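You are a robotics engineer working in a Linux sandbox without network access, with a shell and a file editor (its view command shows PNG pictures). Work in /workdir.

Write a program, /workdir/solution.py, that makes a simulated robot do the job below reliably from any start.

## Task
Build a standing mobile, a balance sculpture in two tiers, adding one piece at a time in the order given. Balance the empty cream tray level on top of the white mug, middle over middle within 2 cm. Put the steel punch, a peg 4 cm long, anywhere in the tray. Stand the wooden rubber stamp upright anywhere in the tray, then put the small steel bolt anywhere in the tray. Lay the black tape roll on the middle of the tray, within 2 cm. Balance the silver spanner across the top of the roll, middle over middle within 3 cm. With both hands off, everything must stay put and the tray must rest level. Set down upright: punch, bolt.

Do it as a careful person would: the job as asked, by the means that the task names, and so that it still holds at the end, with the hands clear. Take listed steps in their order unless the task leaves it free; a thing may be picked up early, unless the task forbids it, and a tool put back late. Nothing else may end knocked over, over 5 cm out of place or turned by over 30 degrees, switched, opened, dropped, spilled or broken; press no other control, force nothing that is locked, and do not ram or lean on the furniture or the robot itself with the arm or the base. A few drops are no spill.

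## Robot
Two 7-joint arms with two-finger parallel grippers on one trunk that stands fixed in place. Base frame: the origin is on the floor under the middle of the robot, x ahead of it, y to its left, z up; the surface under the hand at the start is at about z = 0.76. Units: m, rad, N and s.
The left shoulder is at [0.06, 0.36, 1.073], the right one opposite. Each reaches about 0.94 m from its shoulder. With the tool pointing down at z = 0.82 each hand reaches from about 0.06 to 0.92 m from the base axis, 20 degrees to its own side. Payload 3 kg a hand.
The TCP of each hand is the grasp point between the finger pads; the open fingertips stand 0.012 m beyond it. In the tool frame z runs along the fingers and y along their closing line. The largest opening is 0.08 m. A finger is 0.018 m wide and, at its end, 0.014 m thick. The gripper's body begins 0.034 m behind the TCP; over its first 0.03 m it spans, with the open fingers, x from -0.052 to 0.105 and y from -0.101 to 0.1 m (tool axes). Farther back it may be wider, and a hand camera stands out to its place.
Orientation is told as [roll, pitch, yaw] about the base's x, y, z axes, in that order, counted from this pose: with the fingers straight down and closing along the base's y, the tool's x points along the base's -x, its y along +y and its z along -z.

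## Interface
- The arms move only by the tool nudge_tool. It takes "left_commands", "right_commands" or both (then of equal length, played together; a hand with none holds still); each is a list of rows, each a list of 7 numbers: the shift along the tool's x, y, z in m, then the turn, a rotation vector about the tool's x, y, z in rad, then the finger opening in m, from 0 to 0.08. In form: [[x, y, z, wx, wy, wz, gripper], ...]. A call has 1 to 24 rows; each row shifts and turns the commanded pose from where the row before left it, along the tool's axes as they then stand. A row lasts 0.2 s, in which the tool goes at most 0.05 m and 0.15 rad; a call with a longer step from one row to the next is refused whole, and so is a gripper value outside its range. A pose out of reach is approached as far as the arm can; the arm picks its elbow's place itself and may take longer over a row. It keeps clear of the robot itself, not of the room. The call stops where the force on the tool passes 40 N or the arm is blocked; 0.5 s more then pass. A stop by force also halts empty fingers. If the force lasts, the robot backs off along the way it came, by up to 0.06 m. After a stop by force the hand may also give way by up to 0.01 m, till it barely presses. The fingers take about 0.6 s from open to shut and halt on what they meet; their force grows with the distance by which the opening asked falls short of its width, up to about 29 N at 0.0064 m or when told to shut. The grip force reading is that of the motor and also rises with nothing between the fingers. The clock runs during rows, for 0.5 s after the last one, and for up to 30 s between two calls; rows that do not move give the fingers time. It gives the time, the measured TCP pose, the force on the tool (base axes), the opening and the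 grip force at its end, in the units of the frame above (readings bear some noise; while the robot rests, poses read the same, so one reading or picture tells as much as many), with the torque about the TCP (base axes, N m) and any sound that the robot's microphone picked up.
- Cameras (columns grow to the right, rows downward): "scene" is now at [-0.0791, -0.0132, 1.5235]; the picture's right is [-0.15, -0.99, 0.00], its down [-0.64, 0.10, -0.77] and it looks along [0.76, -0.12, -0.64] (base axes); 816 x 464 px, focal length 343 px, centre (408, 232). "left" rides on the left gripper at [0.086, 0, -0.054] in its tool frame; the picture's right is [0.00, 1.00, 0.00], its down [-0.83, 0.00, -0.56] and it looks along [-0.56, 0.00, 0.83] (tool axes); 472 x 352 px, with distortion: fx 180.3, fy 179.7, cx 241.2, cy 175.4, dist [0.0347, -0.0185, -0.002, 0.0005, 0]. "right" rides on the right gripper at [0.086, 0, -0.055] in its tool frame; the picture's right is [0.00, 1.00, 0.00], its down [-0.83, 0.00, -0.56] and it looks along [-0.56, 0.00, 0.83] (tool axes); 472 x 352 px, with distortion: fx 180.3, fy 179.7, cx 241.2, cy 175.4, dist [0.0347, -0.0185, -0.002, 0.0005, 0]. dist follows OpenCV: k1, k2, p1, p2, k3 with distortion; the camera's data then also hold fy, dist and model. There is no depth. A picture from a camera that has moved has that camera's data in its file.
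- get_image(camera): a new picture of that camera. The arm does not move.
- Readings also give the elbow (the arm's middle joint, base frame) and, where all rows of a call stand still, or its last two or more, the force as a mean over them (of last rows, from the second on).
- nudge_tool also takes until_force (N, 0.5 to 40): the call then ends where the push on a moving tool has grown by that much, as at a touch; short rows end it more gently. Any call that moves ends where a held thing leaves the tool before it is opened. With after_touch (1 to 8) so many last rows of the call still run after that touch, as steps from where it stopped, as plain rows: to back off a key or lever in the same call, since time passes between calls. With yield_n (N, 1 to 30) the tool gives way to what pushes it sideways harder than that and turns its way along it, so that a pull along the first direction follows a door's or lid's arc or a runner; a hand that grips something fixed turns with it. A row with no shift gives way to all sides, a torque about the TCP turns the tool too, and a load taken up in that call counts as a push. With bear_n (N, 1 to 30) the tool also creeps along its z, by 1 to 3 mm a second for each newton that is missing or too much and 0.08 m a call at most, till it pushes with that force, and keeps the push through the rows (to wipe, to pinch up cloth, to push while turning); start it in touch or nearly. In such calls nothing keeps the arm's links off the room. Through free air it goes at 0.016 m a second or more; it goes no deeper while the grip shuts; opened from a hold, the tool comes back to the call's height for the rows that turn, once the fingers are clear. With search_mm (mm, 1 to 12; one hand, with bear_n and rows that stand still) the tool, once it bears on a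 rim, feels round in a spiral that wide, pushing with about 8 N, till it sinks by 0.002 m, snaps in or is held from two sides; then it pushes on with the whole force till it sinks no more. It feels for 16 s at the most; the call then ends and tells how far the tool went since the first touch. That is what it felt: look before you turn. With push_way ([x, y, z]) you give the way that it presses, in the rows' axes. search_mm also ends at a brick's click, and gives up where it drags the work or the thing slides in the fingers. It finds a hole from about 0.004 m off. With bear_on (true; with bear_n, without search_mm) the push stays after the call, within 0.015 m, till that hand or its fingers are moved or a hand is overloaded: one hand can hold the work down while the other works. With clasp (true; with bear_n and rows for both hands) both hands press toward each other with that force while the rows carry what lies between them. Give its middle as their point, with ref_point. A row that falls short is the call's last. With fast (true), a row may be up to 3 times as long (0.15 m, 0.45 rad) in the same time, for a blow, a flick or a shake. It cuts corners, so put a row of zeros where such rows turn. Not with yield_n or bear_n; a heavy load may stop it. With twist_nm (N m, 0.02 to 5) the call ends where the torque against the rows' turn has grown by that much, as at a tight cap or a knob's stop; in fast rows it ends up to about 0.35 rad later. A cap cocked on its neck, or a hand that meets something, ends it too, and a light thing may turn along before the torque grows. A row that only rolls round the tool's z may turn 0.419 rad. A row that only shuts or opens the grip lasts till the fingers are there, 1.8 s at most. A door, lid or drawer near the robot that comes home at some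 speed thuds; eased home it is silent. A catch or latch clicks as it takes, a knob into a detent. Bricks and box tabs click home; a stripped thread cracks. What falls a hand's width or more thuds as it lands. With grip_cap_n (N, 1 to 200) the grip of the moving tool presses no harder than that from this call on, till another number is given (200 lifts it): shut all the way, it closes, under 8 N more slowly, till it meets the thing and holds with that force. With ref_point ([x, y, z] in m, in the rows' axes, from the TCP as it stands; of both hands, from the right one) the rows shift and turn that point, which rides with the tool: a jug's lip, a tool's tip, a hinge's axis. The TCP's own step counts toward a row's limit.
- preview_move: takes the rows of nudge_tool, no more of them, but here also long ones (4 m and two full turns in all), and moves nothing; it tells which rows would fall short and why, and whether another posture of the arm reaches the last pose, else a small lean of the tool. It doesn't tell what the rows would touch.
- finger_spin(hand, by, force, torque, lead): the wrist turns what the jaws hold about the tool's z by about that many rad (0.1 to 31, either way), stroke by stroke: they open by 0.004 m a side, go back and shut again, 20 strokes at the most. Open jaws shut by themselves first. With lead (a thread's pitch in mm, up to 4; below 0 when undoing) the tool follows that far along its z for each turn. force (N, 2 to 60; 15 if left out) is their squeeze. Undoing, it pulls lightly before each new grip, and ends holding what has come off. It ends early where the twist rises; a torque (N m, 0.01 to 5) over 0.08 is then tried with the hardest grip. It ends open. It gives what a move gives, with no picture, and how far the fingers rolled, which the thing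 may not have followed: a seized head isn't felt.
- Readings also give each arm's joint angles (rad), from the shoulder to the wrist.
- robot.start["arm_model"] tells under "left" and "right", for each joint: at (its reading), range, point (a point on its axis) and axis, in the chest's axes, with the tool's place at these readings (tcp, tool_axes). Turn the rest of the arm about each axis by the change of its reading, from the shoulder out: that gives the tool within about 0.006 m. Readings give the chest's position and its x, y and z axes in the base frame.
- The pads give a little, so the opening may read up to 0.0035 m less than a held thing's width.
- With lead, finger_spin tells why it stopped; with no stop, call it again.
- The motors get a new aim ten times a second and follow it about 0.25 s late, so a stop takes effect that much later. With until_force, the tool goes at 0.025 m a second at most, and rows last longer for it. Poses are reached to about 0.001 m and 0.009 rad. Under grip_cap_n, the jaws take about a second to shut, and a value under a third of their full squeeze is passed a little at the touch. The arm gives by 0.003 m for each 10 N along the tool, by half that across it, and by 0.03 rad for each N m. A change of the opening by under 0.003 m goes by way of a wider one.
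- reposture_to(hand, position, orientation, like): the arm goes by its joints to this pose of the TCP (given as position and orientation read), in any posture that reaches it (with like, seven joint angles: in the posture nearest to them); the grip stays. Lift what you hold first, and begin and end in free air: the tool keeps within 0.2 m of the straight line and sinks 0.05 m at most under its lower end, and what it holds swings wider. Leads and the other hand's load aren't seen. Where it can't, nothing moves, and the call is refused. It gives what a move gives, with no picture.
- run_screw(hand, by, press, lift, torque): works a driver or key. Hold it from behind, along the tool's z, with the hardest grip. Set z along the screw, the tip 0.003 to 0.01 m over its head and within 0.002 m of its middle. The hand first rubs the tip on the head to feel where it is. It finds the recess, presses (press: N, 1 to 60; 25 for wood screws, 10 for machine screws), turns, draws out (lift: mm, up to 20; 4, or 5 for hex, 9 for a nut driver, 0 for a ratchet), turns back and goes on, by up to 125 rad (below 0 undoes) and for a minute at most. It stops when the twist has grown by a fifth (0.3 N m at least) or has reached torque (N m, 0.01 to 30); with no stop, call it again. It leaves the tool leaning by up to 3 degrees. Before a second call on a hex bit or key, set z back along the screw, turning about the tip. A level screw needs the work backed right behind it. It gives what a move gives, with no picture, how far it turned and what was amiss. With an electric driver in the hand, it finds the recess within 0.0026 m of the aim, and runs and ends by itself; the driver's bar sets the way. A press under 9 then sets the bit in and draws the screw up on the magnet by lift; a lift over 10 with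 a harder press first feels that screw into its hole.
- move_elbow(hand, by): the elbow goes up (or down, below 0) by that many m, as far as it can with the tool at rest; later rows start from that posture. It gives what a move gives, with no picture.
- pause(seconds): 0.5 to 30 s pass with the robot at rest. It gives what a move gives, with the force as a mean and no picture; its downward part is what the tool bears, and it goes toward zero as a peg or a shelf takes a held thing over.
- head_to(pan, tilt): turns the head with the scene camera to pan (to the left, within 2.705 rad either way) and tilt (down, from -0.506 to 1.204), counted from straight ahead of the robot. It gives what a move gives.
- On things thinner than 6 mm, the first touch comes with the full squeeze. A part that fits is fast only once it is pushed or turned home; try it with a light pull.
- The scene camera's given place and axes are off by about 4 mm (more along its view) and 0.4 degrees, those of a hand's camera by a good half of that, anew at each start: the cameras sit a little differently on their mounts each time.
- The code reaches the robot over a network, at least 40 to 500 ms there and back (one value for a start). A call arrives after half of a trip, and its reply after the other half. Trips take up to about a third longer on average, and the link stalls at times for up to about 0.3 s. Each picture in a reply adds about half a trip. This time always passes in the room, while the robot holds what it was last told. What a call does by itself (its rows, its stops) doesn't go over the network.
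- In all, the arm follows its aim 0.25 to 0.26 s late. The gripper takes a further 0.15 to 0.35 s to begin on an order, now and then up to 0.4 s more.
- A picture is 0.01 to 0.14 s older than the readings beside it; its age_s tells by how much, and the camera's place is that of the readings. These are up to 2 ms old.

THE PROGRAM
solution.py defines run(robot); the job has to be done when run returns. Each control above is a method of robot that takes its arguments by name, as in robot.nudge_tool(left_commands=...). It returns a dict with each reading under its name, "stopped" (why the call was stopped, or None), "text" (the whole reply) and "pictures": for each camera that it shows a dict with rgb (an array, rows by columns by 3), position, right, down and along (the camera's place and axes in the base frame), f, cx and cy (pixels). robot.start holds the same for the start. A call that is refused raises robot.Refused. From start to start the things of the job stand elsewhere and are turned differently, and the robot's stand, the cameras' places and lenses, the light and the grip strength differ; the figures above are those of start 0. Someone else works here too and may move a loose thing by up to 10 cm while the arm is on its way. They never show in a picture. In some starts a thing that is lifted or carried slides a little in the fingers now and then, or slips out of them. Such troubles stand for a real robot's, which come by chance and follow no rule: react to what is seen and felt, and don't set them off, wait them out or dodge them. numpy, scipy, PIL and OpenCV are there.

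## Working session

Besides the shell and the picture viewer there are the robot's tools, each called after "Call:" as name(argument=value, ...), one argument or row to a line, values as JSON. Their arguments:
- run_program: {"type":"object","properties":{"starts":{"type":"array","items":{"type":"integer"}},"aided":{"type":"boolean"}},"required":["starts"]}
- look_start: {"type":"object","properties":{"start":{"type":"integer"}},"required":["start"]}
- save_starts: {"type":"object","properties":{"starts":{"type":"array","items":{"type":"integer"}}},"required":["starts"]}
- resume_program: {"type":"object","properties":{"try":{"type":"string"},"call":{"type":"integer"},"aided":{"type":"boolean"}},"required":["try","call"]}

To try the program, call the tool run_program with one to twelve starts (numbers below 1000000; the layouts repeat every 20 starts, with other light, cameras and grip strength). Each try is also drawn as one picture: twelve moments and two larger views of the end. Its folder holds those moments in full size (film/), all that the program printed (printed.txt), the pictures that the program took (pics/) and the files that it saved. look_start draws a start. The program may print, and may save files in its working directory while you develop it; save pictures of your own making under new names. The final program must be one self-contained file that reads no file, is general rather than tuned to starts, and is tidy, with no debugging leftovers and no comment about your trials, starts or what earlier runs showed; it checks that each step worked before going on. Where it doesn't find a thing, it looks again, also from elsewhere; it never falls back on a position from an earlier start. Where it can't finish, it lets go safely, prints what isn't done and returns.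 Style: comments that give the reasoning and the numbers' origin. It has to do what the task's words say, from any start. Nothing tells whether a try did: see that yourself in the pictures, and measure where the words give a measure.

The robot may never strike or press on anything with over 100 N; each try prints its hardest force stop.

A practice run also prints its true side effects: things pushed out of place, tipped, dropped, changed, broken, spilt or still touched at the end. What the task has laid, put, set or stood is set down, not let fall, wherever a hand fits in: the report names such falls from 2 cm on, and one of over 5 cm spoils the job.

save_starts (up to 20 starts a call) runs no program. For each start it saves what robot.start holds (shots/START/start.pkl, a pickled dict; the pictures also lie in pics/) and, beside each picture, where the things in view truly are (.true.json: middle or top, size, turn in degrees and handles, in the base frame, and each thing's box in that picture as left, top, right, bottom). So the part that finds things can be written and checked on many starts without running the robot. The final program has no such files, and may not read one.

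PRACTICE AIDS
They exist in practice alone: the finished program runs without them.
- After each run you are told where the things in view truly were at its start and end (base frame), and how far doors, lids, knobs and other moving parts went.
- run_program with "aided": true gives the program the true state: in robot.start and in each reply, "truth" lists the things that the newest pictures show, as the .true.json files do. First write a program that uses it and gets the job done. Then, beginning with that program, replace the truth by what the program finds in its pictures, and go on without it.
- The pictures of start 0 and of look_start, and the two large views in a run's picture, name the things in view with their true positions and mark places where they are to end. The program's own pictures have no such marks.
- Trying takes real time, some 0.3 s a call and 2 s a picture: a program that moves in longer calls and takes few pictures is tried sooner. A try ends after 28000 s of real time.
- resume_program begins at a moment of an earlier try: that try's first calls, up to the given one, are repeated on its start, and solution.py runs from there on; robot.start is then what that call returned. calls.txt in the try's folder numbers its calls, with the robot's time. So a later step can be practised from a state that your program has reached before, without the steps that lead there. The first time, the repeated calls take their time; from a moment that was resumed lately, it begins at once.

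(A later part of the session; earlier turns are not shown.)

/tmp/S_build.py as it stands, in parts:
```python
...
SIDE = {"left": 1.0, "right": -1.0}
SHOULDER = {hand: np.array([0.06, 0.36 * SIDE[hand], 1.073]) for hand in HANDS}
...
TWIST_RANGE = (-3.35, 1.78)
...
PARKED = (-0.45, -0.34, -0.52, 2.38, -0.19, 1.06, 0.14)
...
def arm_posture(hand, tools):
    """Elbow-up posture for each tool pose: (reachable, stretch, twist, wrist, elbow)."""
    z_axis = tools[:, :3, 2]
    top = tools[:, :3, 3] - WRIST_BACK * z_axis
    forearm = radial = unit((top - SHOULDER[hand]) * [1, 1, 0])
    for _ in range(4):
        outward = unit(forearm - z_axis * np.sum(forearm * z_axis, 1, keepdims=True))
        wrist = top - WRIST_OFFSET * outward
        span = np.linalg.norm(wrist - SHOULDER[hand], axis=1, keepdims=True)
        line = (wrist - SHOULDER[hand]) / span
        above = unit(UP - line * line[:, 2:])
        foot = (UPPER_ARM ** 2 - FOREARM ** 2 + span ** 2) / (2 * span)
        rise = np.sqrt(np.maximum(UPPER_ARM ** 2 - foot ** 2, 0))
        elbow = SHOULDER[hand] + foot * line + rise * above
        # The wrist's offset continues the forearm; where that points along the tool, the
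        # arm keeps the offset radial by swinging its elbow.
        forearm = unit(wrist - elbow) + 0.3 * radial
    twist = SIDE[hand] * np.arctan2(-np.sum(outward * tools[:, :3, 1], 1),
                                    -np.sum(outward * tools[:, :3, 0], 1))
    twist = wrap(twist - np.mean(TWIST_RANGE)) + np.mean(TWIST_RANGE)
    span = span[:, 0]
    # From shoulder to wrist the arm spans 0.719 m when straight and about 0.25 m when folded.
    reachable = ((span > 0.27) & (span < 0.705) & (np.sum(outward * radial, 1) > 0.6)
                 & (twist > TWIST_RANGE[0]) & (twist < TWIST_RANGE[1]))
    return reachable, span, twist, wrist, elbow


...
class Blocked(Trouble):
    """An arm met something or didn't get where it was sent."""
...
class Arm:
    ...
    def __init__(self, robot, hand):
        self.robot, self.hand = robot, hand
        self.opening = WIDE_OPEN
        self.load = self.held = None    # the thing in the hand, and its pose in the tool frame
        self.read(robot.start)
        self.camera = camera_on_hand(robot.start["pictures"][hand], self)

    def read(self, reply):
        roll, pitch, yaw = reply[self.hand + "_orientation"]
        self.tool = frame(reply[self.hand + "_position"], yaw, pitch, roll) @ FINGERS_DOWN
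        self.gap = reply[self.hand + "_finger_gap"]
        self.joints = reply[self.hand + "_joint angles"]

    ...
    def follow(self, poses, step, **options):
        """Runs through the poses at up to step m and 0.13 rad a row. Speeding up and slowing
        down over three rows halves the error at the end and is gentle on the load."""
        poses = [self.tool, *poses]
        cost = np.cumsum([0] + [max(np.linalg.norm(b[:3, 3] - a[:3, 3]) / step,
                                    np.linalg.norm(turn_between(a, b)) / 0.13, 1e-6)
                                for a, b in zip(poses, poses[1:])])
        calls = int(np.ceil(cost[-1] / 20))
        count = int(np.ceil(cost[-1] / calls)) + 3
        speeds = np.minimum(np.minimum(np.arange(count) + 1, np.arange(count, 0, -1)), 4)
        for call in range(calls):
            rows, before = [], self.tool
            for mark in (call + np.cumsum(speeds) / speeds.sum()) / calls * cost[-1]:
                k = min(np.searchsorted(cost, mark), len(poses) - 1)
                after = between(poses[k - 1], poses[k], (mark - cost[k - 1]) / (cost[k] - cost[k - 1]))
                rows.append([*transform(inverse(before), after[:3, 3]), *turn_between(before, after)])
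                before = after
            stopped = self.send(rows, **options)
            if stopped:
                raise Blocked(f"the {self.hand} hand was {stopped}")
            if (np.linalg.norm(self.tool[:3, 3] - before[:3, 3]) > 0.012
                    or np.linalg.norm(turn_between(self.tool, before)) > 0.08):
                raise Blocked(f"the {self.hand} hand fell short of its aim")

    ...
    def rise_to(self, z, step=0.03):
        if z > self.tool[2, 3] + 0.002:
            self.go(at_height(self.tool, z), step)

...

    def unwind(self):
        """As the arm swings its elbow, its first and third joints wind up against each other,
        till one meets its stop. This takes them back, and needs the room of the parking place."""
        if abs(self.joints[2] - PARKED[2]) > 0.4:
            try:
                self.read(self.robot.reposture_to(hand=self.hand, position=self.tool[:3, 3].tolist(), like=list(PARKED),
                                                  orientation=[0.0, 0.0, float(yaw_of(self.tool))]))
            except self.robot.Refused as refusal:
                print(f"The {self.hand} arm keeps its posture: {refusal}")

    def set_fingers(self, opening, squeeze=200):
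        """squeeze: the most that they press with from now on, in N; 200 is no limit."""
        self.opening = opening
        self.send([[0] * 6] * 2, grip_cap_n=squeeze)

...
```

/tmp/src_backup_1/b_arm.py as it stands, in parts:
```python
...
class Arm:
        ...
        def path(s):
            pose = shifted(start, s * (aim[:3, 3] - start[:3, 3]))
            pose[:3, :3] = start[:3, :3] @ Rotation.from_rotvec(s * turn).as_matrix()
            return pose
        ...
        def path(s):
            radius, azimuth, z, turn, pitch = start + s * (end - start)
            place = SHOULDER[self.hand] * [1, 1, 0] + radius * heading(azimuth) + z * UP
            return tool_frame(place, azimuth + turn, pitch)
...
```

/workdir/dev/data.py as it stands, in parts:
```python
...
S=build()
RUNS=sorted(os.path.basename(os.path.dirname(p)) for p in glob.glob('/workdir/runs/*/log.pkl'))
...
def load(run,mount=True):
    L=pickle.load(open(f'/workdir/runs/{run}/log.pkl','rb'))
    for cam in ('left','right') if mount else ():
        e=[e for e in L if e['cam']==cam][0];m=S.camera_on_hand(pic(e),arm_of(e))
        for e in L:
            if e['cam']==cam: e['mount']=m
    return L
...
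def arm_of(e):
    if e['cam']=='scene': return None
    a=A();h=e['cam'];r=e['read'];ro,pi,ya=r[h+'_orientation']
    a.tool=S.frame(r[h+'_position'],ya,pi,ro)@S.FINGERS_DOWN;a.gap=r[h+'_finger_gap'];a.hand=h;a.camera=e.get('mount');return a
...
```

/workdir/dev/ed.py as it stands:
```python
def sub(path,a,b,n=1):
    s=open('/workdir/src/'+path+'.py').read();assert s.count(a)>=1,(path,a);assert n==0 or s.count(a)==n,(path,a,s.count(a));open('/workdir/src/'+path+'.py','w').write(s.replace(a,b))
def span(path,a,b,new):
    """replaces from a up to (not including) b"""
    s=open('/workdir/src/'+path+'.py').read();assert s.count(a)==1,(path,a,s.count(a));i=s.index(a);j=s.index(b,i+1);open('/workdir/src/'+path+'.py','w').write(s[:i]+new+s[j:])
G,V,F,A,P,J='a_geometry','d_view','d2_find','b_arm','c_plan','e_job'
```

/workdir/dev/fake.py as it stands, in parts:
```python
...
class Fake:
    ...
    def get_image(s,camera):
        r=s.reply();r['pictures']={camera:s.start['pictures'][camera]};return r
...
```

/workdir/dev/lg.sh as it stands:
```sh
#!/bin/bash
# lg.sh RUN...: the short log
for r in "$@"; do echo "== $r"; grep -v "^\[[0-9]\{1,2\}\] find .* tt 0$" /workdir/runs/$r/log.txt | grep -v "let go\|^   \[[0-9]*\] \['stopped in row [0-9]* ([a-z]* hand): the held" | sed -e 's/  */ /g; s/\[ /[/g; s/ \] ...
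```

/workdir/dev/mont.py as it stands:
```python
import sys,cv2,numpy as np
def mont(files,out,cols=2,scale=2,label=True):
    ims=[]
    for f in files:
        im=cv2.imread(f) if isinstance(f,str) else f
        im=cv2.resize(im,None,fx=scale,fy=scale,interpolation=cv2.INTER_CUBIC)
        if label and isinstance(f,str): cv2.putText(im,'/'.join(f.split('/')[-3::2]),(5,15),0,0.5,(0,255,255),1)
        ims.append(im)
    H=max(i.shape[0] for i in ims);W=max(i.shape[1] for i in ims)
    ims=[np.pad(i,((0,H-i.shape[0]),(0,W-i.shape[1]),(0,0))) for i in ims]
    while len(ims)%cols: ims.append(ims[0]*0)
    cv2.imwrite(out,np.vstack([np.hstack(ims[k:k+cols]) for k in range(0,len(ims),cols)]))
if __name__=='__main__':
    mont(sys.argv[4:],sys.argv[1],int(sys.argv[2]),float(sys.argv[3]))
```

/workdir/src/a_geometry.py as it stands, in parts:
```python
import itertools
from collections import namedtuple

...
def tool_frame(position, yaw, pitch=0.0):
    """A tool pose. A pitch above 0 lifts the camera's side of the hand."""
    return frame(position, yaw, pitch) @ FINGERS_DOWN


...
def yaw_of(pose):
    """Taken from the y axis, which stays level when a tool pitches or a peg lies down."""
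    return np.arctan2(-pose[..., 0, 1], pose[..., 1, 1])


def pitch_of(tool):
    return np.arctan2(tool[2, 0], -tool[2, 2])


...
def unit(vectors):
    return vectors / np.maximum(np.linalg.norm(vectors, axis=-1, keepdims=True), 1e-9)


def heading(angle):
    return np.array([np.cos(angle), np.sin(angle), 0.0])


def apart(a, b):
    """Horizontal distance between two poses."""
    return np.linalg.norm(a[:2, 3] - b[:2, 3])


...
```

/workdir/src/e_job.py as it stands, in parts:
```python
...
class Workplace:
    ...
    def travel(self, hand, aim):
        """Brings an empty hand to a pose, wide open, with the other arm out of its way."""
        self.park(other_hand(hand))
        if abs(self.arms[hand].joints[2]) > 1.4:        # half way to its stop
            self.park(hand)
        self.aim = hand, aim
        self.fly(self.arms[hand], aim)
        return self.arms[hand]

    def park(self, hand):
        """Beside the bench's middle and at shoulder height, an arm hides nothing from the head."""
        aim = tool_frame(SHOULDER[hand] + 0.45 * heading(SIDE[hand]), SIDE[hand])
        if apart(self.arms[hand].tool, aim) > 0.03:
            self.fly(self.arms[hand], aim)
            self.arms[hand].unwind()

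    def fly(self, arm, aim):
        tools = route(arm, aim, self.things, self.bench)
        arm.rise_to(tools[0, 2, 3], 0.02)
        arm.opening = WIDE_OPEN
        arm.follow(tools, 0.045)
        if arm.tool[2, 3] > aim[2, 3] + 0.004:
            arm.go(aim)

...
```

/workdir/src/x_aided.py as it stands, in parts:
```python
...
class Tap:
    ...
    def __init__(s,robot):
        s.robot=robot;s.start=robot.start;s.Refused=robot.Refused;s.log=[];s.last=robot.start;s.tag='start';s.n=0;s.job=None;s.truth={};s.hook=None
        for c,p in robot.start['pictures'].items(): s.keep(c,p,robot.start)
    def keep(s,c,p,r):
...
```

```bash
cd /workdir/dev; export OMP_NUM_THREADS=1; sed -n 84,100p ../runs/025_start130/calls.txt; tail -12 ../runs/025_start130/calls.txt; python - <<'E'
from data import *
np.set_printoptions(precision=3,suppress=True,linewidth=150)
L=load('025_start130',False)
for i in range(20,len(L)):
    r=L[i]['read'];print(i,L[i]['n'],L[i]['tag'],r['left_position'],r['left_orientation'],r['left_joint angles'],r['left_elbow'])
import pickle
st=pickle.load(open('/workdir/shots/0/start.pkl','rb'))
for h in('left','right'): print([j['range'] for j in st['arm_model'][h]['joints']] if 'joints' in st['arm_model'][h] else st['arm_model'][h])
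E
grep -n "\[9[0-3]\]\|\[8[89]\]" ../runs/025_start130/log.txt | cut -c1-200
```

```text
84 186.0 s nudge_tool
85 187.1 s nudge_tool
86 189.3 s nudge_tool
87 190.8 s nudge_tool
88 190.9 s get_image
89 193.4 s nudge_tool
90 194.9 s nudge_tool
91 196.0 s nudge_tool
92 197.1 s nudge_tool
93 198.5 s nudge_tool
94 199.8 s nudge_tool
95 201.2 s nudge_tool
96 202.6 s nudge_tool
97 204.0 s nudge_tool
98 205.4 s nudge_tool
99 206.8 s nudge_tool
100 208.2 s nudge_tool
139 260.7 s nudge_tool
140 262.1 s nudge_tool
141 263.3 s nudge_tool
142 264.6 s nudge_tool
143 265.9 s nudge_tool
144 267.2 s nudge_tool
145 268.2 s nudge_tool
146 269.4 s nudge_tool
147 270.6 s nudge_tool
148 271.6 s nudge_tool
149 272.5 s nudge_tool
150 273.3 s nudge_tool
20 54 sight:punch grip [0.6075, -0.0979, 0.8853] [0.0, -0.551, -0.265] [0.88, 0.609, -0.225, 1.878, -0.583, 0.199, 1.009] [0.2322, 0.1819, 1.2853]
21 59 sight:punch grip [0.6076, -0.0993, 0.8269] [0.001, -0.543, -0.265] [0.911, 0.742, -0.267, 1.833, -0.593, 0.12, 1.065] [0.2434, 0.1573, 1.2512]
22 62 close_view:mug find [0.6196, -0.0924, 0.9417] [0.003, -0.353, -0.527] [0.494, 0.531, 0.204, 1.789, -0.316, 0.499, 0.379] [0.2547, 0.2359, 1.306]
23 65 sight:punch grip [0.607, -0.0981, 0.8846] [-0.001, -0.555, -0.522] [0.702, 0.604, -0.056, 1.915, -0.522, 0.086, 0.651] [0.2517, 0.203, 1.2873]
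24 70 sight:punch grip [0.6066, -0.0983, 0.8274] [0.0, -0.553, -0.529] [0.761, 0.733, -0.131, 1.873, -0.532, -0.007, 0.693] [0.2629, 0.1831, 1.2512]
25 75 sight:punch grip [0.6071, -0.0995, 0.7891] [-0.001, -0.552, -0.525] [0.798, 0.827, -0.173, 1.827, -0.518, -0.058, 0.716] [0.2726, 0.1667, 1.2273]
26 78 check_hold carry [0.6069, -0.0981, 0.8168] [0.0, -0.552, -0.515] [0.784, 0.757, -0.154, 1.862, -0.515, -0.019, 0.703] [0.2665, 0.1747, 1.2485]
27 81 check_hold carry [0.6012, 0.3196, 0.8169] [0.004, -0.553, -0.525] [-0.164, 0.548, -0.035, 2.314, -1.175, -0.398, 0.513] [0.2911, 0.4014, 1.3002]
28 88 set_down:punch transfer [0.5998, 0.3203, 0.8849] [-0.005, -0.546, -0.523] [-0.175, 0.426, -0.03, 2.138, -1.948, -0.398, 1.332] [0.2615, 0.3987, 1.3282]
{'at': [0.08814, -0.48258, 0.10297, 2.56755, 0.05498, 1.05505, 0.15272], 'range': [[-2.86234, 2.86234], [-1.72788, 1.72788], [-2.86234, 2.86234], [0.10472, 3.03687], [-2.86234, 2.86234], [-0.57596, 3.12414], [-3.64774, 2.07694]], 'point': [[0.06, 0.36, 0.0], [0.06, 0.36, 0.0], [-0.0861, 0.3729, 0.2799], [-0.0144, 0.3581, 0.318], [0.3553, 0.2967, 0.2003], [0.3553, 0.2967, 0.2003], [0.4422, 0.2834, 0.0933]], 'axis': [[0.0, 0.0, -1.0], [0.0881, 0.9961, 0.0], [0.4622, -0.0409, -0.8858], [0.1783, 0.9828, 0.0477], [-0.8598, 0.132, 0.4932], [0.1518, 0.9884, -0.0001], [0.0, 0.0001, 1.0]], 'slides': [False, False, False, False, False, False, False], 'tcp': [0.4422, 0.2834, -0.0067], 'tool_axes': [[-1.0, -0.0004, 0.0], [-0.0004, 1.0, -0.0001], [0.0, -0.0001, -1.0]]}
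{'at': [0.24347, -0.21345, 0.12043, 2.43683, 0.03229, 0.917, 0.34139], 'range': [[-2.86234, 2.86234], [-1.72788, 1.72788], [-2.86234, 2.86234], [0.10472, 3.03687], [-2.86234, 2.86234], [-0.57596, 3.12414], [-3.64774, 2.07694]], 'point': [[0.06, -0.36, 0.0], [0.06, -0.36, 0.0], [-0.005, -0.3761, 0.3088], [0.0703, -0.3472, 0.3262], [0.4039, -0.2258, 0.1581], [0.4039, -0.2258, 0.1581], [0.4868, -0.1963, 0.0511]], 'axis': [[0.0, 0.0, 1.0], [-0.2411, 0.9705, 0.0], [-0.2056, -0.0511, 0.9773], [-0.3534, 0.9351, -0.0255], [0.7479, 0.2661, -0.6082], [-0.335, 0.9422, 0.0002], [0.0, 0.0002, -1.0]], 'slides': [False, False, False, False, False, False, False], 'tcp': [0.4868, -0.1962, -0.0489], 'tool_axes': [[-1.0, -0.0003, 0.0], [-0.0003, 1.0, 0.0002], [0.0, 0.0002, -1.0]]}
18:[88] set_down punch pics 28-28 at [0.598 0.32  0.76 ] tilt 0 | err [ 1. -0.  0.] true tilt 0
19:[88] take spanner left score -0.004 pick [0.704 0.034 0.776] yaw -90 pitch 0.45 -> [0.57  0.08  0.776] yaw -90 pitch 0.45
21:   [90] pic 28 hand at [0.625 0.283 0.882]
23:   [91] pic 28 hand at [0.625 0.281 0.882]
25:   [92] pic 28 hand at [0.626 0.279 0.882]
27:   [93] pic 28 hand at [0.625 0.277 0.881]
```

View /workdir/runs/025_start130/film.png

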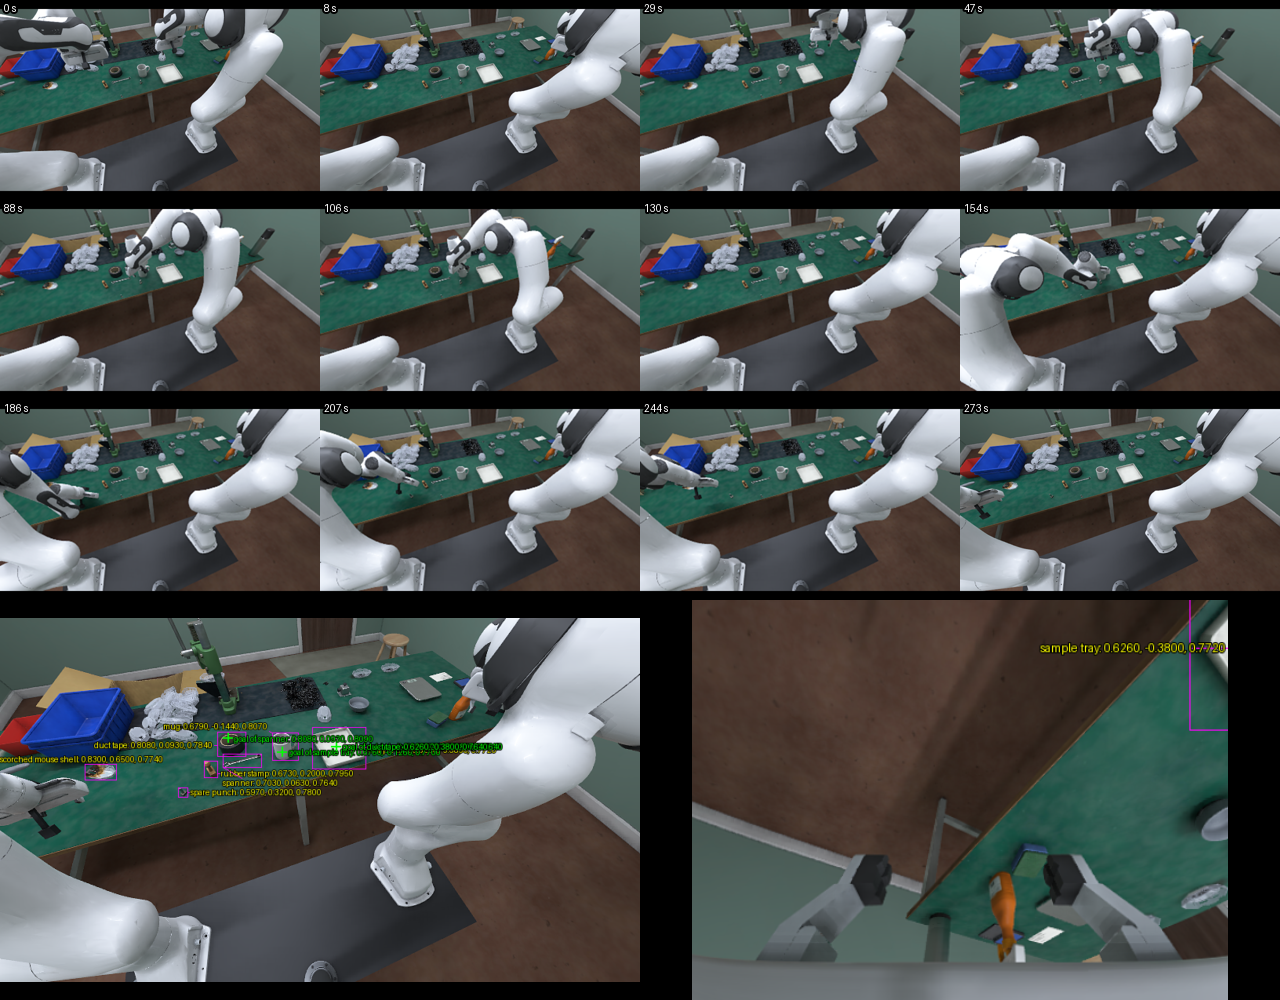

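```bash
cd /workdir/dev; export OMP_NUM_THREADS=1; cat > jt.py <<'E'
from data import *
np.set_printoptions(precision=2,suppress=True,linewidth=150)
rows=[]
for run in RUNS:
    if run<'013': continue
    try: L=pickle.load(open(f'/workdir/runs/{run}/log.pkl','rb'))
    except Exception: continue
    for i,e in enumerate(L):
        if e['cam']=='scene': continue
        a=arm_of(e);q=e['read'][a.hand+'_joint angles'];ok,span,tw,wrist,elbow=S.arm_posture(a.hand,a.tool[None])
        z=a.tool[:3,2];f=S.unit(wrist[0]-elbow[0]);top=a.tool[:3,3]-S.WRIST_BACK*z;out=S.unit(top-wrist[0])
        bend=np.arctan2(f@out,f@z)
        rows.append((run,i,a.hand,e['tag'][:20],q,bend,S.pitch_of(a.tool),tw[0],np.linalg.norm((a.tool[:3,3]-S.SHOULDER[a.hand])[:2]),a.tool[2,3],ok[0]))
pickle.dump(rows,open('/tmp/jt.pkl','wb'))
q=np.array([r[4] for r in rows]);b=np.array([r[5] for r in rows]);print(len(rows))
for lo,hi in zip([-1,-0.2,-0.1,0,0.1,0.2,0.3,0.5,0.8],[-0.2,-0.1,0,0.1,0.2,0.3,0.5,0.8,3]):
    m=(b>=lo)&(b<hi)
    if m.any(): print(lo,hi,m.sum(),'q6',np.percentile(q[m,5],[0,50,100]),'|q5|',np.percentile(abs(q[m,4]),[50,90,99,100]))
for r in rows:
    if abs(r[4][4])>1.3 or r[4][5]<-0.25: print(r[0],r[1],r[2],r[3],np.array(r[4]),'bend %.2f pitch %.2f twist %.2f r %.2f z %.2f'%r[5:10],r[10])
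E
python jt.py | cut -c1-170 | head -70
```

```text
6025
-0.1 0 2 q6 [-0.17 -0.11 -0.04] |q5| [2.16 2.27 2.29 2.29]
0 0.1 1 q6 [-0.21 -0.21 -0.21] |q5| [0.17 0.17 0.17 0.17]
0.1 0.2 10 q6 [-0.4  -0.04 -0.01] |q5| [0.47 0.6  1.12 1.18]
0.2 0.3 22 q6 [-0.4   0.05  0.21] |q5| [0.34 0.85 1.76 1.95]
0.3 0.5 195 q6 [-0.02  0.26  0.79] |q5| [0.23 0.92 1.72 1.93]
0.5 0.8 1277 q6 [0.15 0.49 1.18] |q5| [0.13 0.46 1.27 1.65]
0.8 3 4518 q6 [0.56 0.91 1.77] |q5| [0.11 0.42 0.84 1.48]
013_start4 29 left check_hold carry [-0.27  0.31 -0.34  2.47  1.36  1.22  0.39] bend 1.18 pitch 1.07 twist 0.75 r 0.43 z 0.85 True
013_start4 30 left set_down:punch trans [-0.24  0.21 -0.38  2.51  1.31  1.22  0.46] bend 1.20 pitch 1.07 twist 0.81 r 0.43 z 0.88 True
015_start51 55 left check_hold carry [ 0.31  0.46 -0.43  2.27  1.52  0.58 -2.22] bend 0.46 pitch -0.55 twist -1.66 r 0.54 z 0.82 True
017_start40 32 left sight:punch take [ 0.13  0.51 -0.1   2.2   1.38  0.52 -2.26] bend 0.52 pitch -0.55 twist -1.75 r 0.55 z 0.79 True
017_start40 33 left check_hold carry [ 0.14  0.44 -0.12  2.24  1.31  0.53 -2.19] bend 0.54 pitch -0.55 twist -1.71 r 0.55 z 0.82 True
017_start47 35 right close_view:bolt find [ 2.59 -1.44 -1.62  1.85 -1.45  1.48  0.25] bend 0.94 pitch 0.00 twist -0.47 r 0.62 z 0.88 True
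017_start47 41 right close_view:bolt find [ 2.58 -1.42 -1.63  1.87 -1.45  1.47 -0.8 ] bend 0.93 pitch -0.00 twist -1.52 r 0.62 z 0.88 True
017_start47 56 right close_view:bolt find [ 2.58 -1.44 -1.61  1.86 -1.46  1.49  0.25] bend 0.93 pitch 0.00 twist -0.47 r 0.62 z 0.88 True
017_start47 58 right close_view:bolt find [ 2.59 -1.45 -1.61  1.85 -1.47  1.5   0.25] bend 0.94 pitch 0.00 twist -0.47 r 0.62 z 0.88 True
017_start47 60 right close_view:bolt find [ 2.59 -1.43 -1.62  1.86 -1.45  1.49  0.24] bend 0.94 pitch 0.01 twist -0.47 r 0.62 z 0.88 True
017_start47 62 right close_view:bolt find [ 2.59 -1.43 -1.63  1.86 -1.45  1.48  0.25] bend 0.93 pitch 0.00 twist -0.47 r 0.62 z 0.88 True
017_start47 66 right close_view:bolt find [ 2.59 -1.41 -1.64  1.86 -1.44  1.46 -0.8 ] bend 0.93 pitch 0.00 twist -1.51 r 0.62 z 0.88 True
017_start47 68 right close_view:bolt find [ 2.59 -1.42 -1.63  1.86 -1.44  1.48  0.25] bend 0.94 pitch 0.00 twist -0.46 r 0.62 z 0.88 True
017_start47 72 right close_view:bolt find [ 2.59 -1.46 -1.61  1.86 -1.48  1.51 -0.79] bend 0.93 pitch 0.01 twist -1.51 r 0.62 z 0.88 True
017_start47 76 right close_view:bolt find [ 2.59 -1.46 -1.6   1.86 -1.48  1.51  0.26] bend 0.94 pitch 0.00 twist -0.46 r 0.62 z 0.88 True
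017_start47 78 right close_view:bolt find [ 2.59 -1.45 -1.61  1.85 -1.47  1.51  0.26] bend 0.94 pitch 0.01 twist -0.46 r 0.62 z 0.88 True
017_start47 80 right close_view:bolt find [ 2.59 -1.44 -1.61  1.86 -1.47  1.5   0.25] bend 0.94 pitch 0.00 twist -0.47 r 0.62 z 0.88 True
017_start47 84 right close_view:bolt find [ 2.59 -1.44 -1.62  1.86 -1.46  1.49 -0.28] bend 0.94 pitch 0.00 twist -0.99 r 0.62 z 0.88 True
017_start47 86 right close_view:bolt find [ 2.59 -1.45 -1.61  1.86 -1.46  1.5   0.25] bend 0.94 pitch 0.00 twist -0.47 r 0.62 z 0.88 True
017_start47 90 right close_view:bolt find [ 2.59 -1.46 -1.61  1.86 -1.48  1.5  -0.78] bend 0.93 pitch 0.00 twist -1.50 r 0.62 z 0.88 True
017_start47 94 right close_view:bolt find [ 2.59 -1.41 -1.63  1.86 -1.44  1.46 -0.8 ] bend 0.93 pitch 0.00 twist -1.51 r 0.62 z 0.88 True
017_start47 102 right close_view:stamp fin [ 2.75 -1.45 -1.62  1.94 -1.65  1.18  0.52] bend 0.54 pitch -0.36 twist -0.34 r 0.66 z 0.91 True
017_start47 103 right close_view:bolt find [ 2.59 -1.4  -1.64  1.86 -1.42  1.46  0.26] bend 0.95 pitch 0.01 twist -0.46 r 0.62 z 0.88 True
017_start47 105 right close_view:stamp fin [ 2.76 -1.47 -1.62  1.8  -1.42  1.16 -0.17] bend 0.77 pitch -0.35 twist -1.02 r 0.68 z 0.91 True
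017_start47 106 right close_view:bolt find [ 2.59 -1.33 -1.69  1.87 -1.37  1.39 -0.28] bend 0.93 pitch -0.01 twist -1.00 r 0.62 z 0.88 True
017_start47 108 right close_view:stamp fin [ 2.76 -1.44 -1.64  1.8  -1.39  1.12 -0.18] bend 0.77 pitch -0.36 twist -1.03 r 0.68 z 0.92 True
017_start47 109 right close_view:bolt find [ 2.6  -1.29 -1.71  1.87 -1.35  1.37 -0.29] bend 0.93 pitch 0.00 twist -0.99 r 0.62 z 0.88 True
017_start47 113 right close_view:stamp fin [ 2.76 -1.46 -1.63  1.81 -1.42  1.14 -0.17] bend 0.76 pitch -0.35 twist -1.02 r 0.68 z 0.92 True
017_start47 114 right close_view:bolt find [ 2.6  -1.32 -1.69  1.87 -1.36  1.38 -0.28] bend 0.93 pitch -0.00 twist -0.99 r 0.62 z 0.88 True
017_start47 119 right close_view:bolt find [ 2.59 -1.4  -1.64  1.85 -1.42  1.46  0.25] bend 0.95 pitch 0.01 twist -0.46 r 0.62 z 0.88 True
018_start40 32 left sight:punch take [ 0.12  0.52 -0.09  2.2   1.38  0.52 -2.26] bend 0.52 pitch -0.55 twist -1.76 r 0.55 z 0.79 True
018_start40 33 left check_hold carry [ 0.13  0.44 -0.11  2.23  1.3   0.52 -2.19] bend 0.54 pitch -0.55 twist -1.71 r 0.55 z 0.82 True
019_start100 32 left sight:punch take [ 0.13  0.51 -0.1   2.2   1.38  0.52 -2.27] bend 0.51 pitch -0.55 twist -1.76 r 0.55 z 0.79 True
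019_start100 33 left check_hold carry [ 0.14  0.45 -0.12  2.23  1.31  0.53 -2.2 ] bend 0.54 pitch -0.55 twist -1.72 r 0.55 z 0.81 True
021_start111 35 left check_hold carry [ 0.02  0.49  0.02  2.05  2.29 -0.04 -2.27] bend -0.09 pitch -0.57 twist -0.45 r 0.57 z 0.84 True
021_start111 36 left set_down:punch put_d [-0.28  0.41  0.37  2.1   2.02 -0.17 -2.05] bend -0.01 pitch -0.57 twist -0.28 r 0.57 z 0.88 True
022_start40 299 left check_hold carry [ 0.81  0.77 -0.76  2.09  1.93  0.79  0.99] bend 0.37 pitch 0.67 twist 1.48 r 0.61 z 0.79 True
022_start40 300 left set_down:spanner tra [ 0.91  0.55 -0.86  2.16  1.71  0.74  1.14] bend 0.43 pitch 0.68 twist 1.67 r 0.61 z 0.88 True
022_start45 182 right check_hold carry [ 0.77  0.61 -0.62  2.1   1.82  0.65  1.03] bend 0.36 pitch 0.69 twist 1.57 r 0.61 z 0.83 True
022_start45 183 right set_down:spanner tra [ 0.82  0.48 -0.68  2.15  1.7   0.62  1.13] bend 0.39 pitch 0.69 twist 1.67 r 0.61 z 0.88 True
025_start122 25 right sight:bolt grip [ 0.57  0.36 -0.13  2.38  1.54  0.45 -2.29] bend 0.42 pitch -0.55 twist -1.72 r 0.50 z 0.81 True
025_start122 28 right sight:bolt grip [ 0.59  0.36 -0.15  2.38  1.54  0.46 -2.3 ] bend 0.43 pitch -0.56 twist -1.72 r 0.50 z 0.81 True
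025_start122 29 right sight:bolt grip [ 0.58  0.46 -0.14  2.33  1.63  0.46 -2.39] bend 0.40 pitch -0.55 twist -1.78 r 0.51 z 0.78 True
025_start122 33 right sight:bolt grip [ 0.31  0.36  0.13  2.38  1.5   0.36 -2.3 ] bend 0.41 pitch -0.55 twist -1.73 r 0.50 z 0.81 True
025_start122 34 right sight:bolt grip [ 0.31  0.46  0.14  2.32  1.57  0.35 -2.38] bend 0.39 pitch -0.55 twist -1.77 r 0.51 z 0.78 True
025_start122 35 right check_hold carry [ 0.32  0.39  0.14  2.36  1.51  0.36 -2.3 ] bend 0.41 pitch -0.55 twist -1.72 r 0.51 z 0.80 True
025_start130 27 left check_hold carry [-0.16  0.55 -0.04  2.31 -1.18 -0.4   0.51] bend 0.15 pitch -0.55 twist -1.32 r 0.54 z 0.82 True
025_start130 28 left set_down:punch trans [-0.17  0.43 -0.03  2.14 -1.95 -0.4   1.33] bend 0.23 pitch -0.55 twist -1.07 r 0.54 z 0.88 True
```

```bash
cd /workdir/dev; python - <<'E'
from ed import *
sub(A,'''    # From shoulder to wrist the arm spans 0.719 m when straight and about 0.25 m when folded.
    reachable = ((span > 0.27) & (span < 0.705) & (np.sum(outward * radial, 1) > 0.6)
                 & (twist > TWIST_RANGE[0]) & (twist < TWIST_RANGE[1]))
''','''    # From shoulder to wrist the arm spans 0.719 m when straight and about 0.25 m when folded.
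    # With the tool within 0.3 rad of the forearm's line, the wrist may roll over and lock.
    reachable = ((span > 0.27) & (span < 0.705) & (np.sum(outward * radial, 1) > 0.6)
                 & (np.sum(outward * unit(wrist - elbow), 1) > 0.3) & (twist > TWIST_RANGE[0]) & (twist < TWIST_RANGE[1]))
''')
sub(A,'''        self.load = self.held = None    # the thing in the hand, and its pose in the tool frame
''','''        self.load = self.held = None    # the thing in the hand, and its pose in the tool frame
        self.jammed = False             # whether it has fallen short since it was last parked
''')
sub(A,'''                raise Blocked(f"the {self.hand} hand fell short''','''                self.jammed = True
                raise Blocked(f"the {self.hand} hand fell short''')
span(A,'    def unwind(self):','    def set_fingers','''    def wound(self, most):
        """As the arm swings its elbow, its first and third joints wind up against each other, and
        so do its fifth and seventh, till one meets its stop. Tells whether they have by so much."""
        return self.jammed or max(abs(self.joints[k] - PARKED[k]) for k in (2, 4)) > most

    def unwind(self, aim):
        """Goes by its joints to the parked posture, at this pose; that needs free air round it."""
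        try:
            self.read(self.robot.reposture_to(hand=self.hand, position=aim[:3, 3].tolist(), like=list(PARKED),
                                              orientation=[0.0, 0.0, float(yaw_of(aim))]))
        except self.robot.Refused as refusal:
            print(f"The {self.hand} arm keeps its posture: {refusal}")
        self.jammed = False

''')
sub(J,'''        if abs(self.arms[hand].joints[2]) > 1.4:        # half way to its stop
''','''        if self.arms[hand].wound(1.5):      # over half way to a stop
''')
span(J,'''        aim = tool_frame(SHOULDER[hand] + 0.45''','    def fly(self','''        arm, aim = self.arms[hand], tool_frame(SHOULDER[hand] + 0.45 * heading(SIDE[hand]), SIDE[hand])
        if apart(arm.tool, aim) > 0.03:
            try:
                self.fly(arm, aim)
            except Blocked:     # with a joint at its stop, it can still get clear of the bench
                with contextlib.suppress(Blocked):
                    arm.rise_to(aim[2, 3])
                arm.jammed = True
        if arm.wound(0.4):
            arm.unwind(aim)

''')
sub(G,'import itertools\n','import contextlib\nimport itertools\n')
E
grep -n "PARKED" ../src/*.py; python - <<'E'
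import pickle,numpy as np
R=pickle.load(open('/tmp/jt.pkl','rb'))
import sys;sys.path.insert(0,'/workdir/dev')
from data import *
q={h:[] for h in S.HANDS}
for run in RUNS:
    if run[:3] in('019','021'):
        for e in load(run,False):
            if e['cam']=='scene' and e['n']>1:
                for h in q: q[h].append(e['read'][h+'_joint angles'])
for h in q: print(h,np.percentile(q[h],[0,10,50,90,100],axis=0).round(2))
E
```

```text
../src/b_arm.py:14:PARKED = (-0.45, -0.34, -0.52, 2.38, -0.19, 1.06, 0.14)
../src/b_arm.py:215:        return self.jammed or max(abs(self.joints[k] - PARKED[k]) for k in (2, 4)) > most
../src/b_arm.py:220:            self.read(self.robot.reposture_to(hand=self.hand, position=aim[:3, 3].tolist(), like=list(PARKED),
left [[-0.74 -0.44 -0.81  2.37 -0.35  1.05  0.07]
 [-0.56 -0.39 -0.69  2.37 -0.28  1.06  0.12]
 [-0.46 -0.34 -0.5   2.38 -0.19  1.07  0.15]
 [-0.26 -0.32 -0.41  2.39 -0.14  1.09  0.23]
 [-0.12 -0.3  -0.24  2.4  -0.08  1.11  0.28]]
right [[-0.87 -0.5  -0.91  2.36 -0.44  1.04  0.04]
 [-0.6  -0.36 -0.65  2.37 -0.24  1.06  0.1 ]
 [-0.47 -0.34 -0.5   2.38 -0.18  1.06  0.14]
 [-0.31 -0.31 -0.38  2.39 -0.13  1.08  0.19]
 [-0.   -0.3  -0.12  2.4  -0.04  1.14  0.35]]
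```

```bash
cd /workdir/dev; python - <<'E'
from ed import *
span(A,'    def wound(self, most):','    def unwind','''    def wound(self):
        """As the arm swings its elbow, its first and third joints wind up against each other, and
        so do its fifth and seventh. Tells whether one is half way to its stop, or there."""
        return self.jammed or max(abs(self.joints[2]), abs(self.joints[4])) > 1.4

''')
sub(J,'''        if self.arms[hand].wound(1.5):      # over half way to a stop
''','''        if self.arms[hand].wound():
''')
sub(J,'if arm.wound(0.4):','if arm.wound() or abs(arm.joints[2] - PARKED[2]) > 0.4:')
sub('x_aided','''s.robot=robot;s.start=robot.start;''','''s.robot=robot;s.start=robot.start if len(robot.start.get('pictures') or {})==3 else dict(robot.start,pictures={c:robot.get_image(camera=c)['pictures'][c] for c in('scene','left','right')});''')
sub('x_aided','for c,p in robot.start[\'pictures\'].items(): s.keep','for c,p in s.start[\'pictures\'].items(): s.keep')
E
cd ..; ./build.sh src/x_aided.py
```

```text
(no output)
```

Call:
resume_program(
  try="025_start130",
  call=92,
  aided=true,
)

```text
start 130: the program ran to its end; ended at 851 s after 349 calls; force stops 0; side effects: none; picture: runs/026_start130/film.png
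truly, at the start (base frame, m): sample tray middle [0.626, -0.38, 0.772], turned 90.0 degrees; mug middle [0.706, -0.161, 0.807], turned -83.0 degrees; spare punch middle [0.606, -0.098, 0.78], turned 136.0 degrees; sample tray top [0.626, -0.38, 0.764], turned 90.0 degrees; rubber stamp middle [0.673, 0.2, 0.795], turned 16.0 degrees; cover bolt middle [0.513, 0.089, 0.773], turned 52.0 degrees; duct tape middle [0.808, 0.093, 0.784], turned -93.0 degrees; spanner middle [0.703, 0.063, 0.764], turned 90.0 degrees; mouse shell middle [0.89, -0.411, 0.774], turned -17.0 degrees; button insert middle [0.996, -0.353, 0.798], turned 172.0 degrees; counting dish middle [0.88, -0.61, 0.781], turned 90.0 degrees
truly, at the end (base frame, m): sample tray middle [0.678, -0.126, 0.867], turned 74.0 degrees; mug middle [0.678, -0.143, 0.807], turned -88.0 degrees; spare punch middle [0.6, -0.104, 0.879], turned 123.0 degrees; sample tray top [0.678, -0.126, 0.859], turned 74.0 degrees; rubber stamp middle [0.755, -0.146, 0.894], turned 75.0 degrees; cover bolt middle [0.634, -0.055, 0.872], turned 82.0 degrees; duct tape middle [0.68, -0.124, 0.883], turned -166.0 degrees; spanner middle [0.679, -0.124, 0.909], turned 75.0 degrees
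LEFT [] cpu 137 troubles 4
```

```bash
cd /workdir/dev; W=150 ./lg.sh 026_start130 | grep -v "find .*err \[-\?[01] -\?[01] 0\]"; sed -n 92,102p ../runs/026_start130/calls.txt; export OMP_NUM_THREADS=1; (timeout 560 python sim.py none "range(20)" > /tmp/a.txt & timeout 560 python sim.py tight "range(60)" > /tmp/b.txt; wait); awk '{print $1,$5}' /tmp/a.txt | tr '\n' ';'; wc -l /tmp/b.txt; grep "FAIL\|Stuck" /tmp/b.txt
```

```text
== 026_start130
[22] find stamp pics 12-12 at [0.674 0.202 0.76] tilt 0 | err [1 2 0] tt 0
[30] take spanner left -0.004 pick [0.704 0.033 0.776] yaw -90 pitch 0.45 -> [0.57 0.08 0.776] yaw -90 pitch 0.45
! the spanner slipped out of the hand.
 [47] pic 19 hand at [0.605 0.068 0.794]
[57] take spanner left 0.005 pick [0.675 0.036 0.776] yaw -93 pitch 0.45 -> [0.57 0.08 0.776] yaw -90 pitch 0.45
[82] set_down spanner pics 29-29 at [0.57 0.111 0.76] tilt 0 | err [1 0 0] tt 1
[85] take tray right 0.030 pick [0.626 -0.473 0.779] yaw 0 -> [0.654 -0.215 0.874] yaw -15
[112] set_down tray pics 37-37 at [0.677 -0.126 0.855] tilt 0 | err [-1 0 0] tt 0
[112] take punch left 0.024 pick [0.596 0.322 0.788] yaw -15 -> [0.6 -0.105 0.887] yaw -15
! the punch has slid in the fingers.
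 [126] pic 41 hand at [0.598 0.322 0.814]
[126] put_down punch
[137] set_down punch pics 44-44 at [0.599 0.321 0.76] tilt 0 | err [1 0 0] tt 0
[137] take punch left 0.024 pick [0.599 0.321 0.788] yaw -15 -> [0.6 -0.105 0.887] yaw -15
[162] set_down punch pics 51-51 at [0.601 -0.104 0.859] tilt 0 | err [1 0 0] tt 0
[162] take stamp left 0.027 pick [0.674 0.202 0.815] yaw -73 -> [0.66 0.11 0.815] yaw -75
[184] set_down stamp pics 57-57 at [0.66 0.112 0.76] tilt 0 | err [1 -1 0] tt 0
[184] take stamp right 0.030 pick [0.66 0.112 0.815] yaw -15 -> [0.756 -0.147 0.914] yaw 45
! the stamp has slid in the fingers.
 [205] pic 62 hand at [0.697 0.046 0.952]
[205] put_down stamp
[215] set_down stamp pics 65-65 at [0.599 -0.342 0.76] tilt 0 | err [1 0 0] tt 0 unsure {'stamp'}
[217] take stamp right 0.034 pick [0.599 -0.342 0.815] yaw -17 -> [0.756 -0.147 0.914] yaw -15
[245] set_down stamp pics 73-73 at [0.756 -0.147 0.859] tilt 0 | err [1 -1 0] tt 0
[245] take bolt right 0.023 pick [0.513 0.089 0.781] yaw 30 -> [0.634 -0.056 0.88] yaw 60
[272] set_down bolt pics 80-80 at [0.634 -0.055 0.859] tilt 0 | err [0 0 0] tt 0
[272] take roll left 0.020 pick [0.762 0.106 0.794] yaw 75 -> [0.644 -0.159 0.893] yaw 135
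[297] set_down roll pics 87-87 at [0.68 -0.123 0.859] tilt 0 | err [0 1 0] tt 0
[297] take spanner right 0.013 pick [0.57 0.111 0.773] yaw 90 -> [0.68 -0.123 0.917] yaw 75
! the spanner slipped out of the hand.
 [315] pic 91 hand at [0.569 0.112 0.891]
[317] take spanner right 0.014 pick [0.569 0.113 0.773] yaw 92 -> [0.68 -0.123 0.917] yaw 75
[344] set_down spanner pics 99-99 at [0.68 -0.123 0.904] tilt 0 | err [1 1 -1] tt 1
LEFT [] cpu 137
92 199.1 s nudge_tool
93 199.1 s get_image
94 199.2 s get_image
95 199.3 s get_image
96 199.6 s get_image
97 201.2 s nudge_tool
98 204.8 s nudge_tool
99 208.4 s nudge_tool
100 208.4 s get_image
101 213.4 s nudge_tool
102 213.5 s get_image
ok 8;ok 9;ok 7;ok 7;ok 8;ok 6;ok 8;ok 8;ok 8;ok 7;ok 9;ok 8;ok 8;ok 6;ok 8;ok 7;ok 7;ok 8;ok 7;ok 7;60 /tmp/b.txt
```

```bash
cd /workdir/dev; cp -r ../src /tmp/src_backup_8; export OMP_NUM_THREADS=1; nohup timeout 3000 python sim.py drop "range(200,500)" > /tmp/s_drop.txt 2>&1 &
```

```text
(no output)
```

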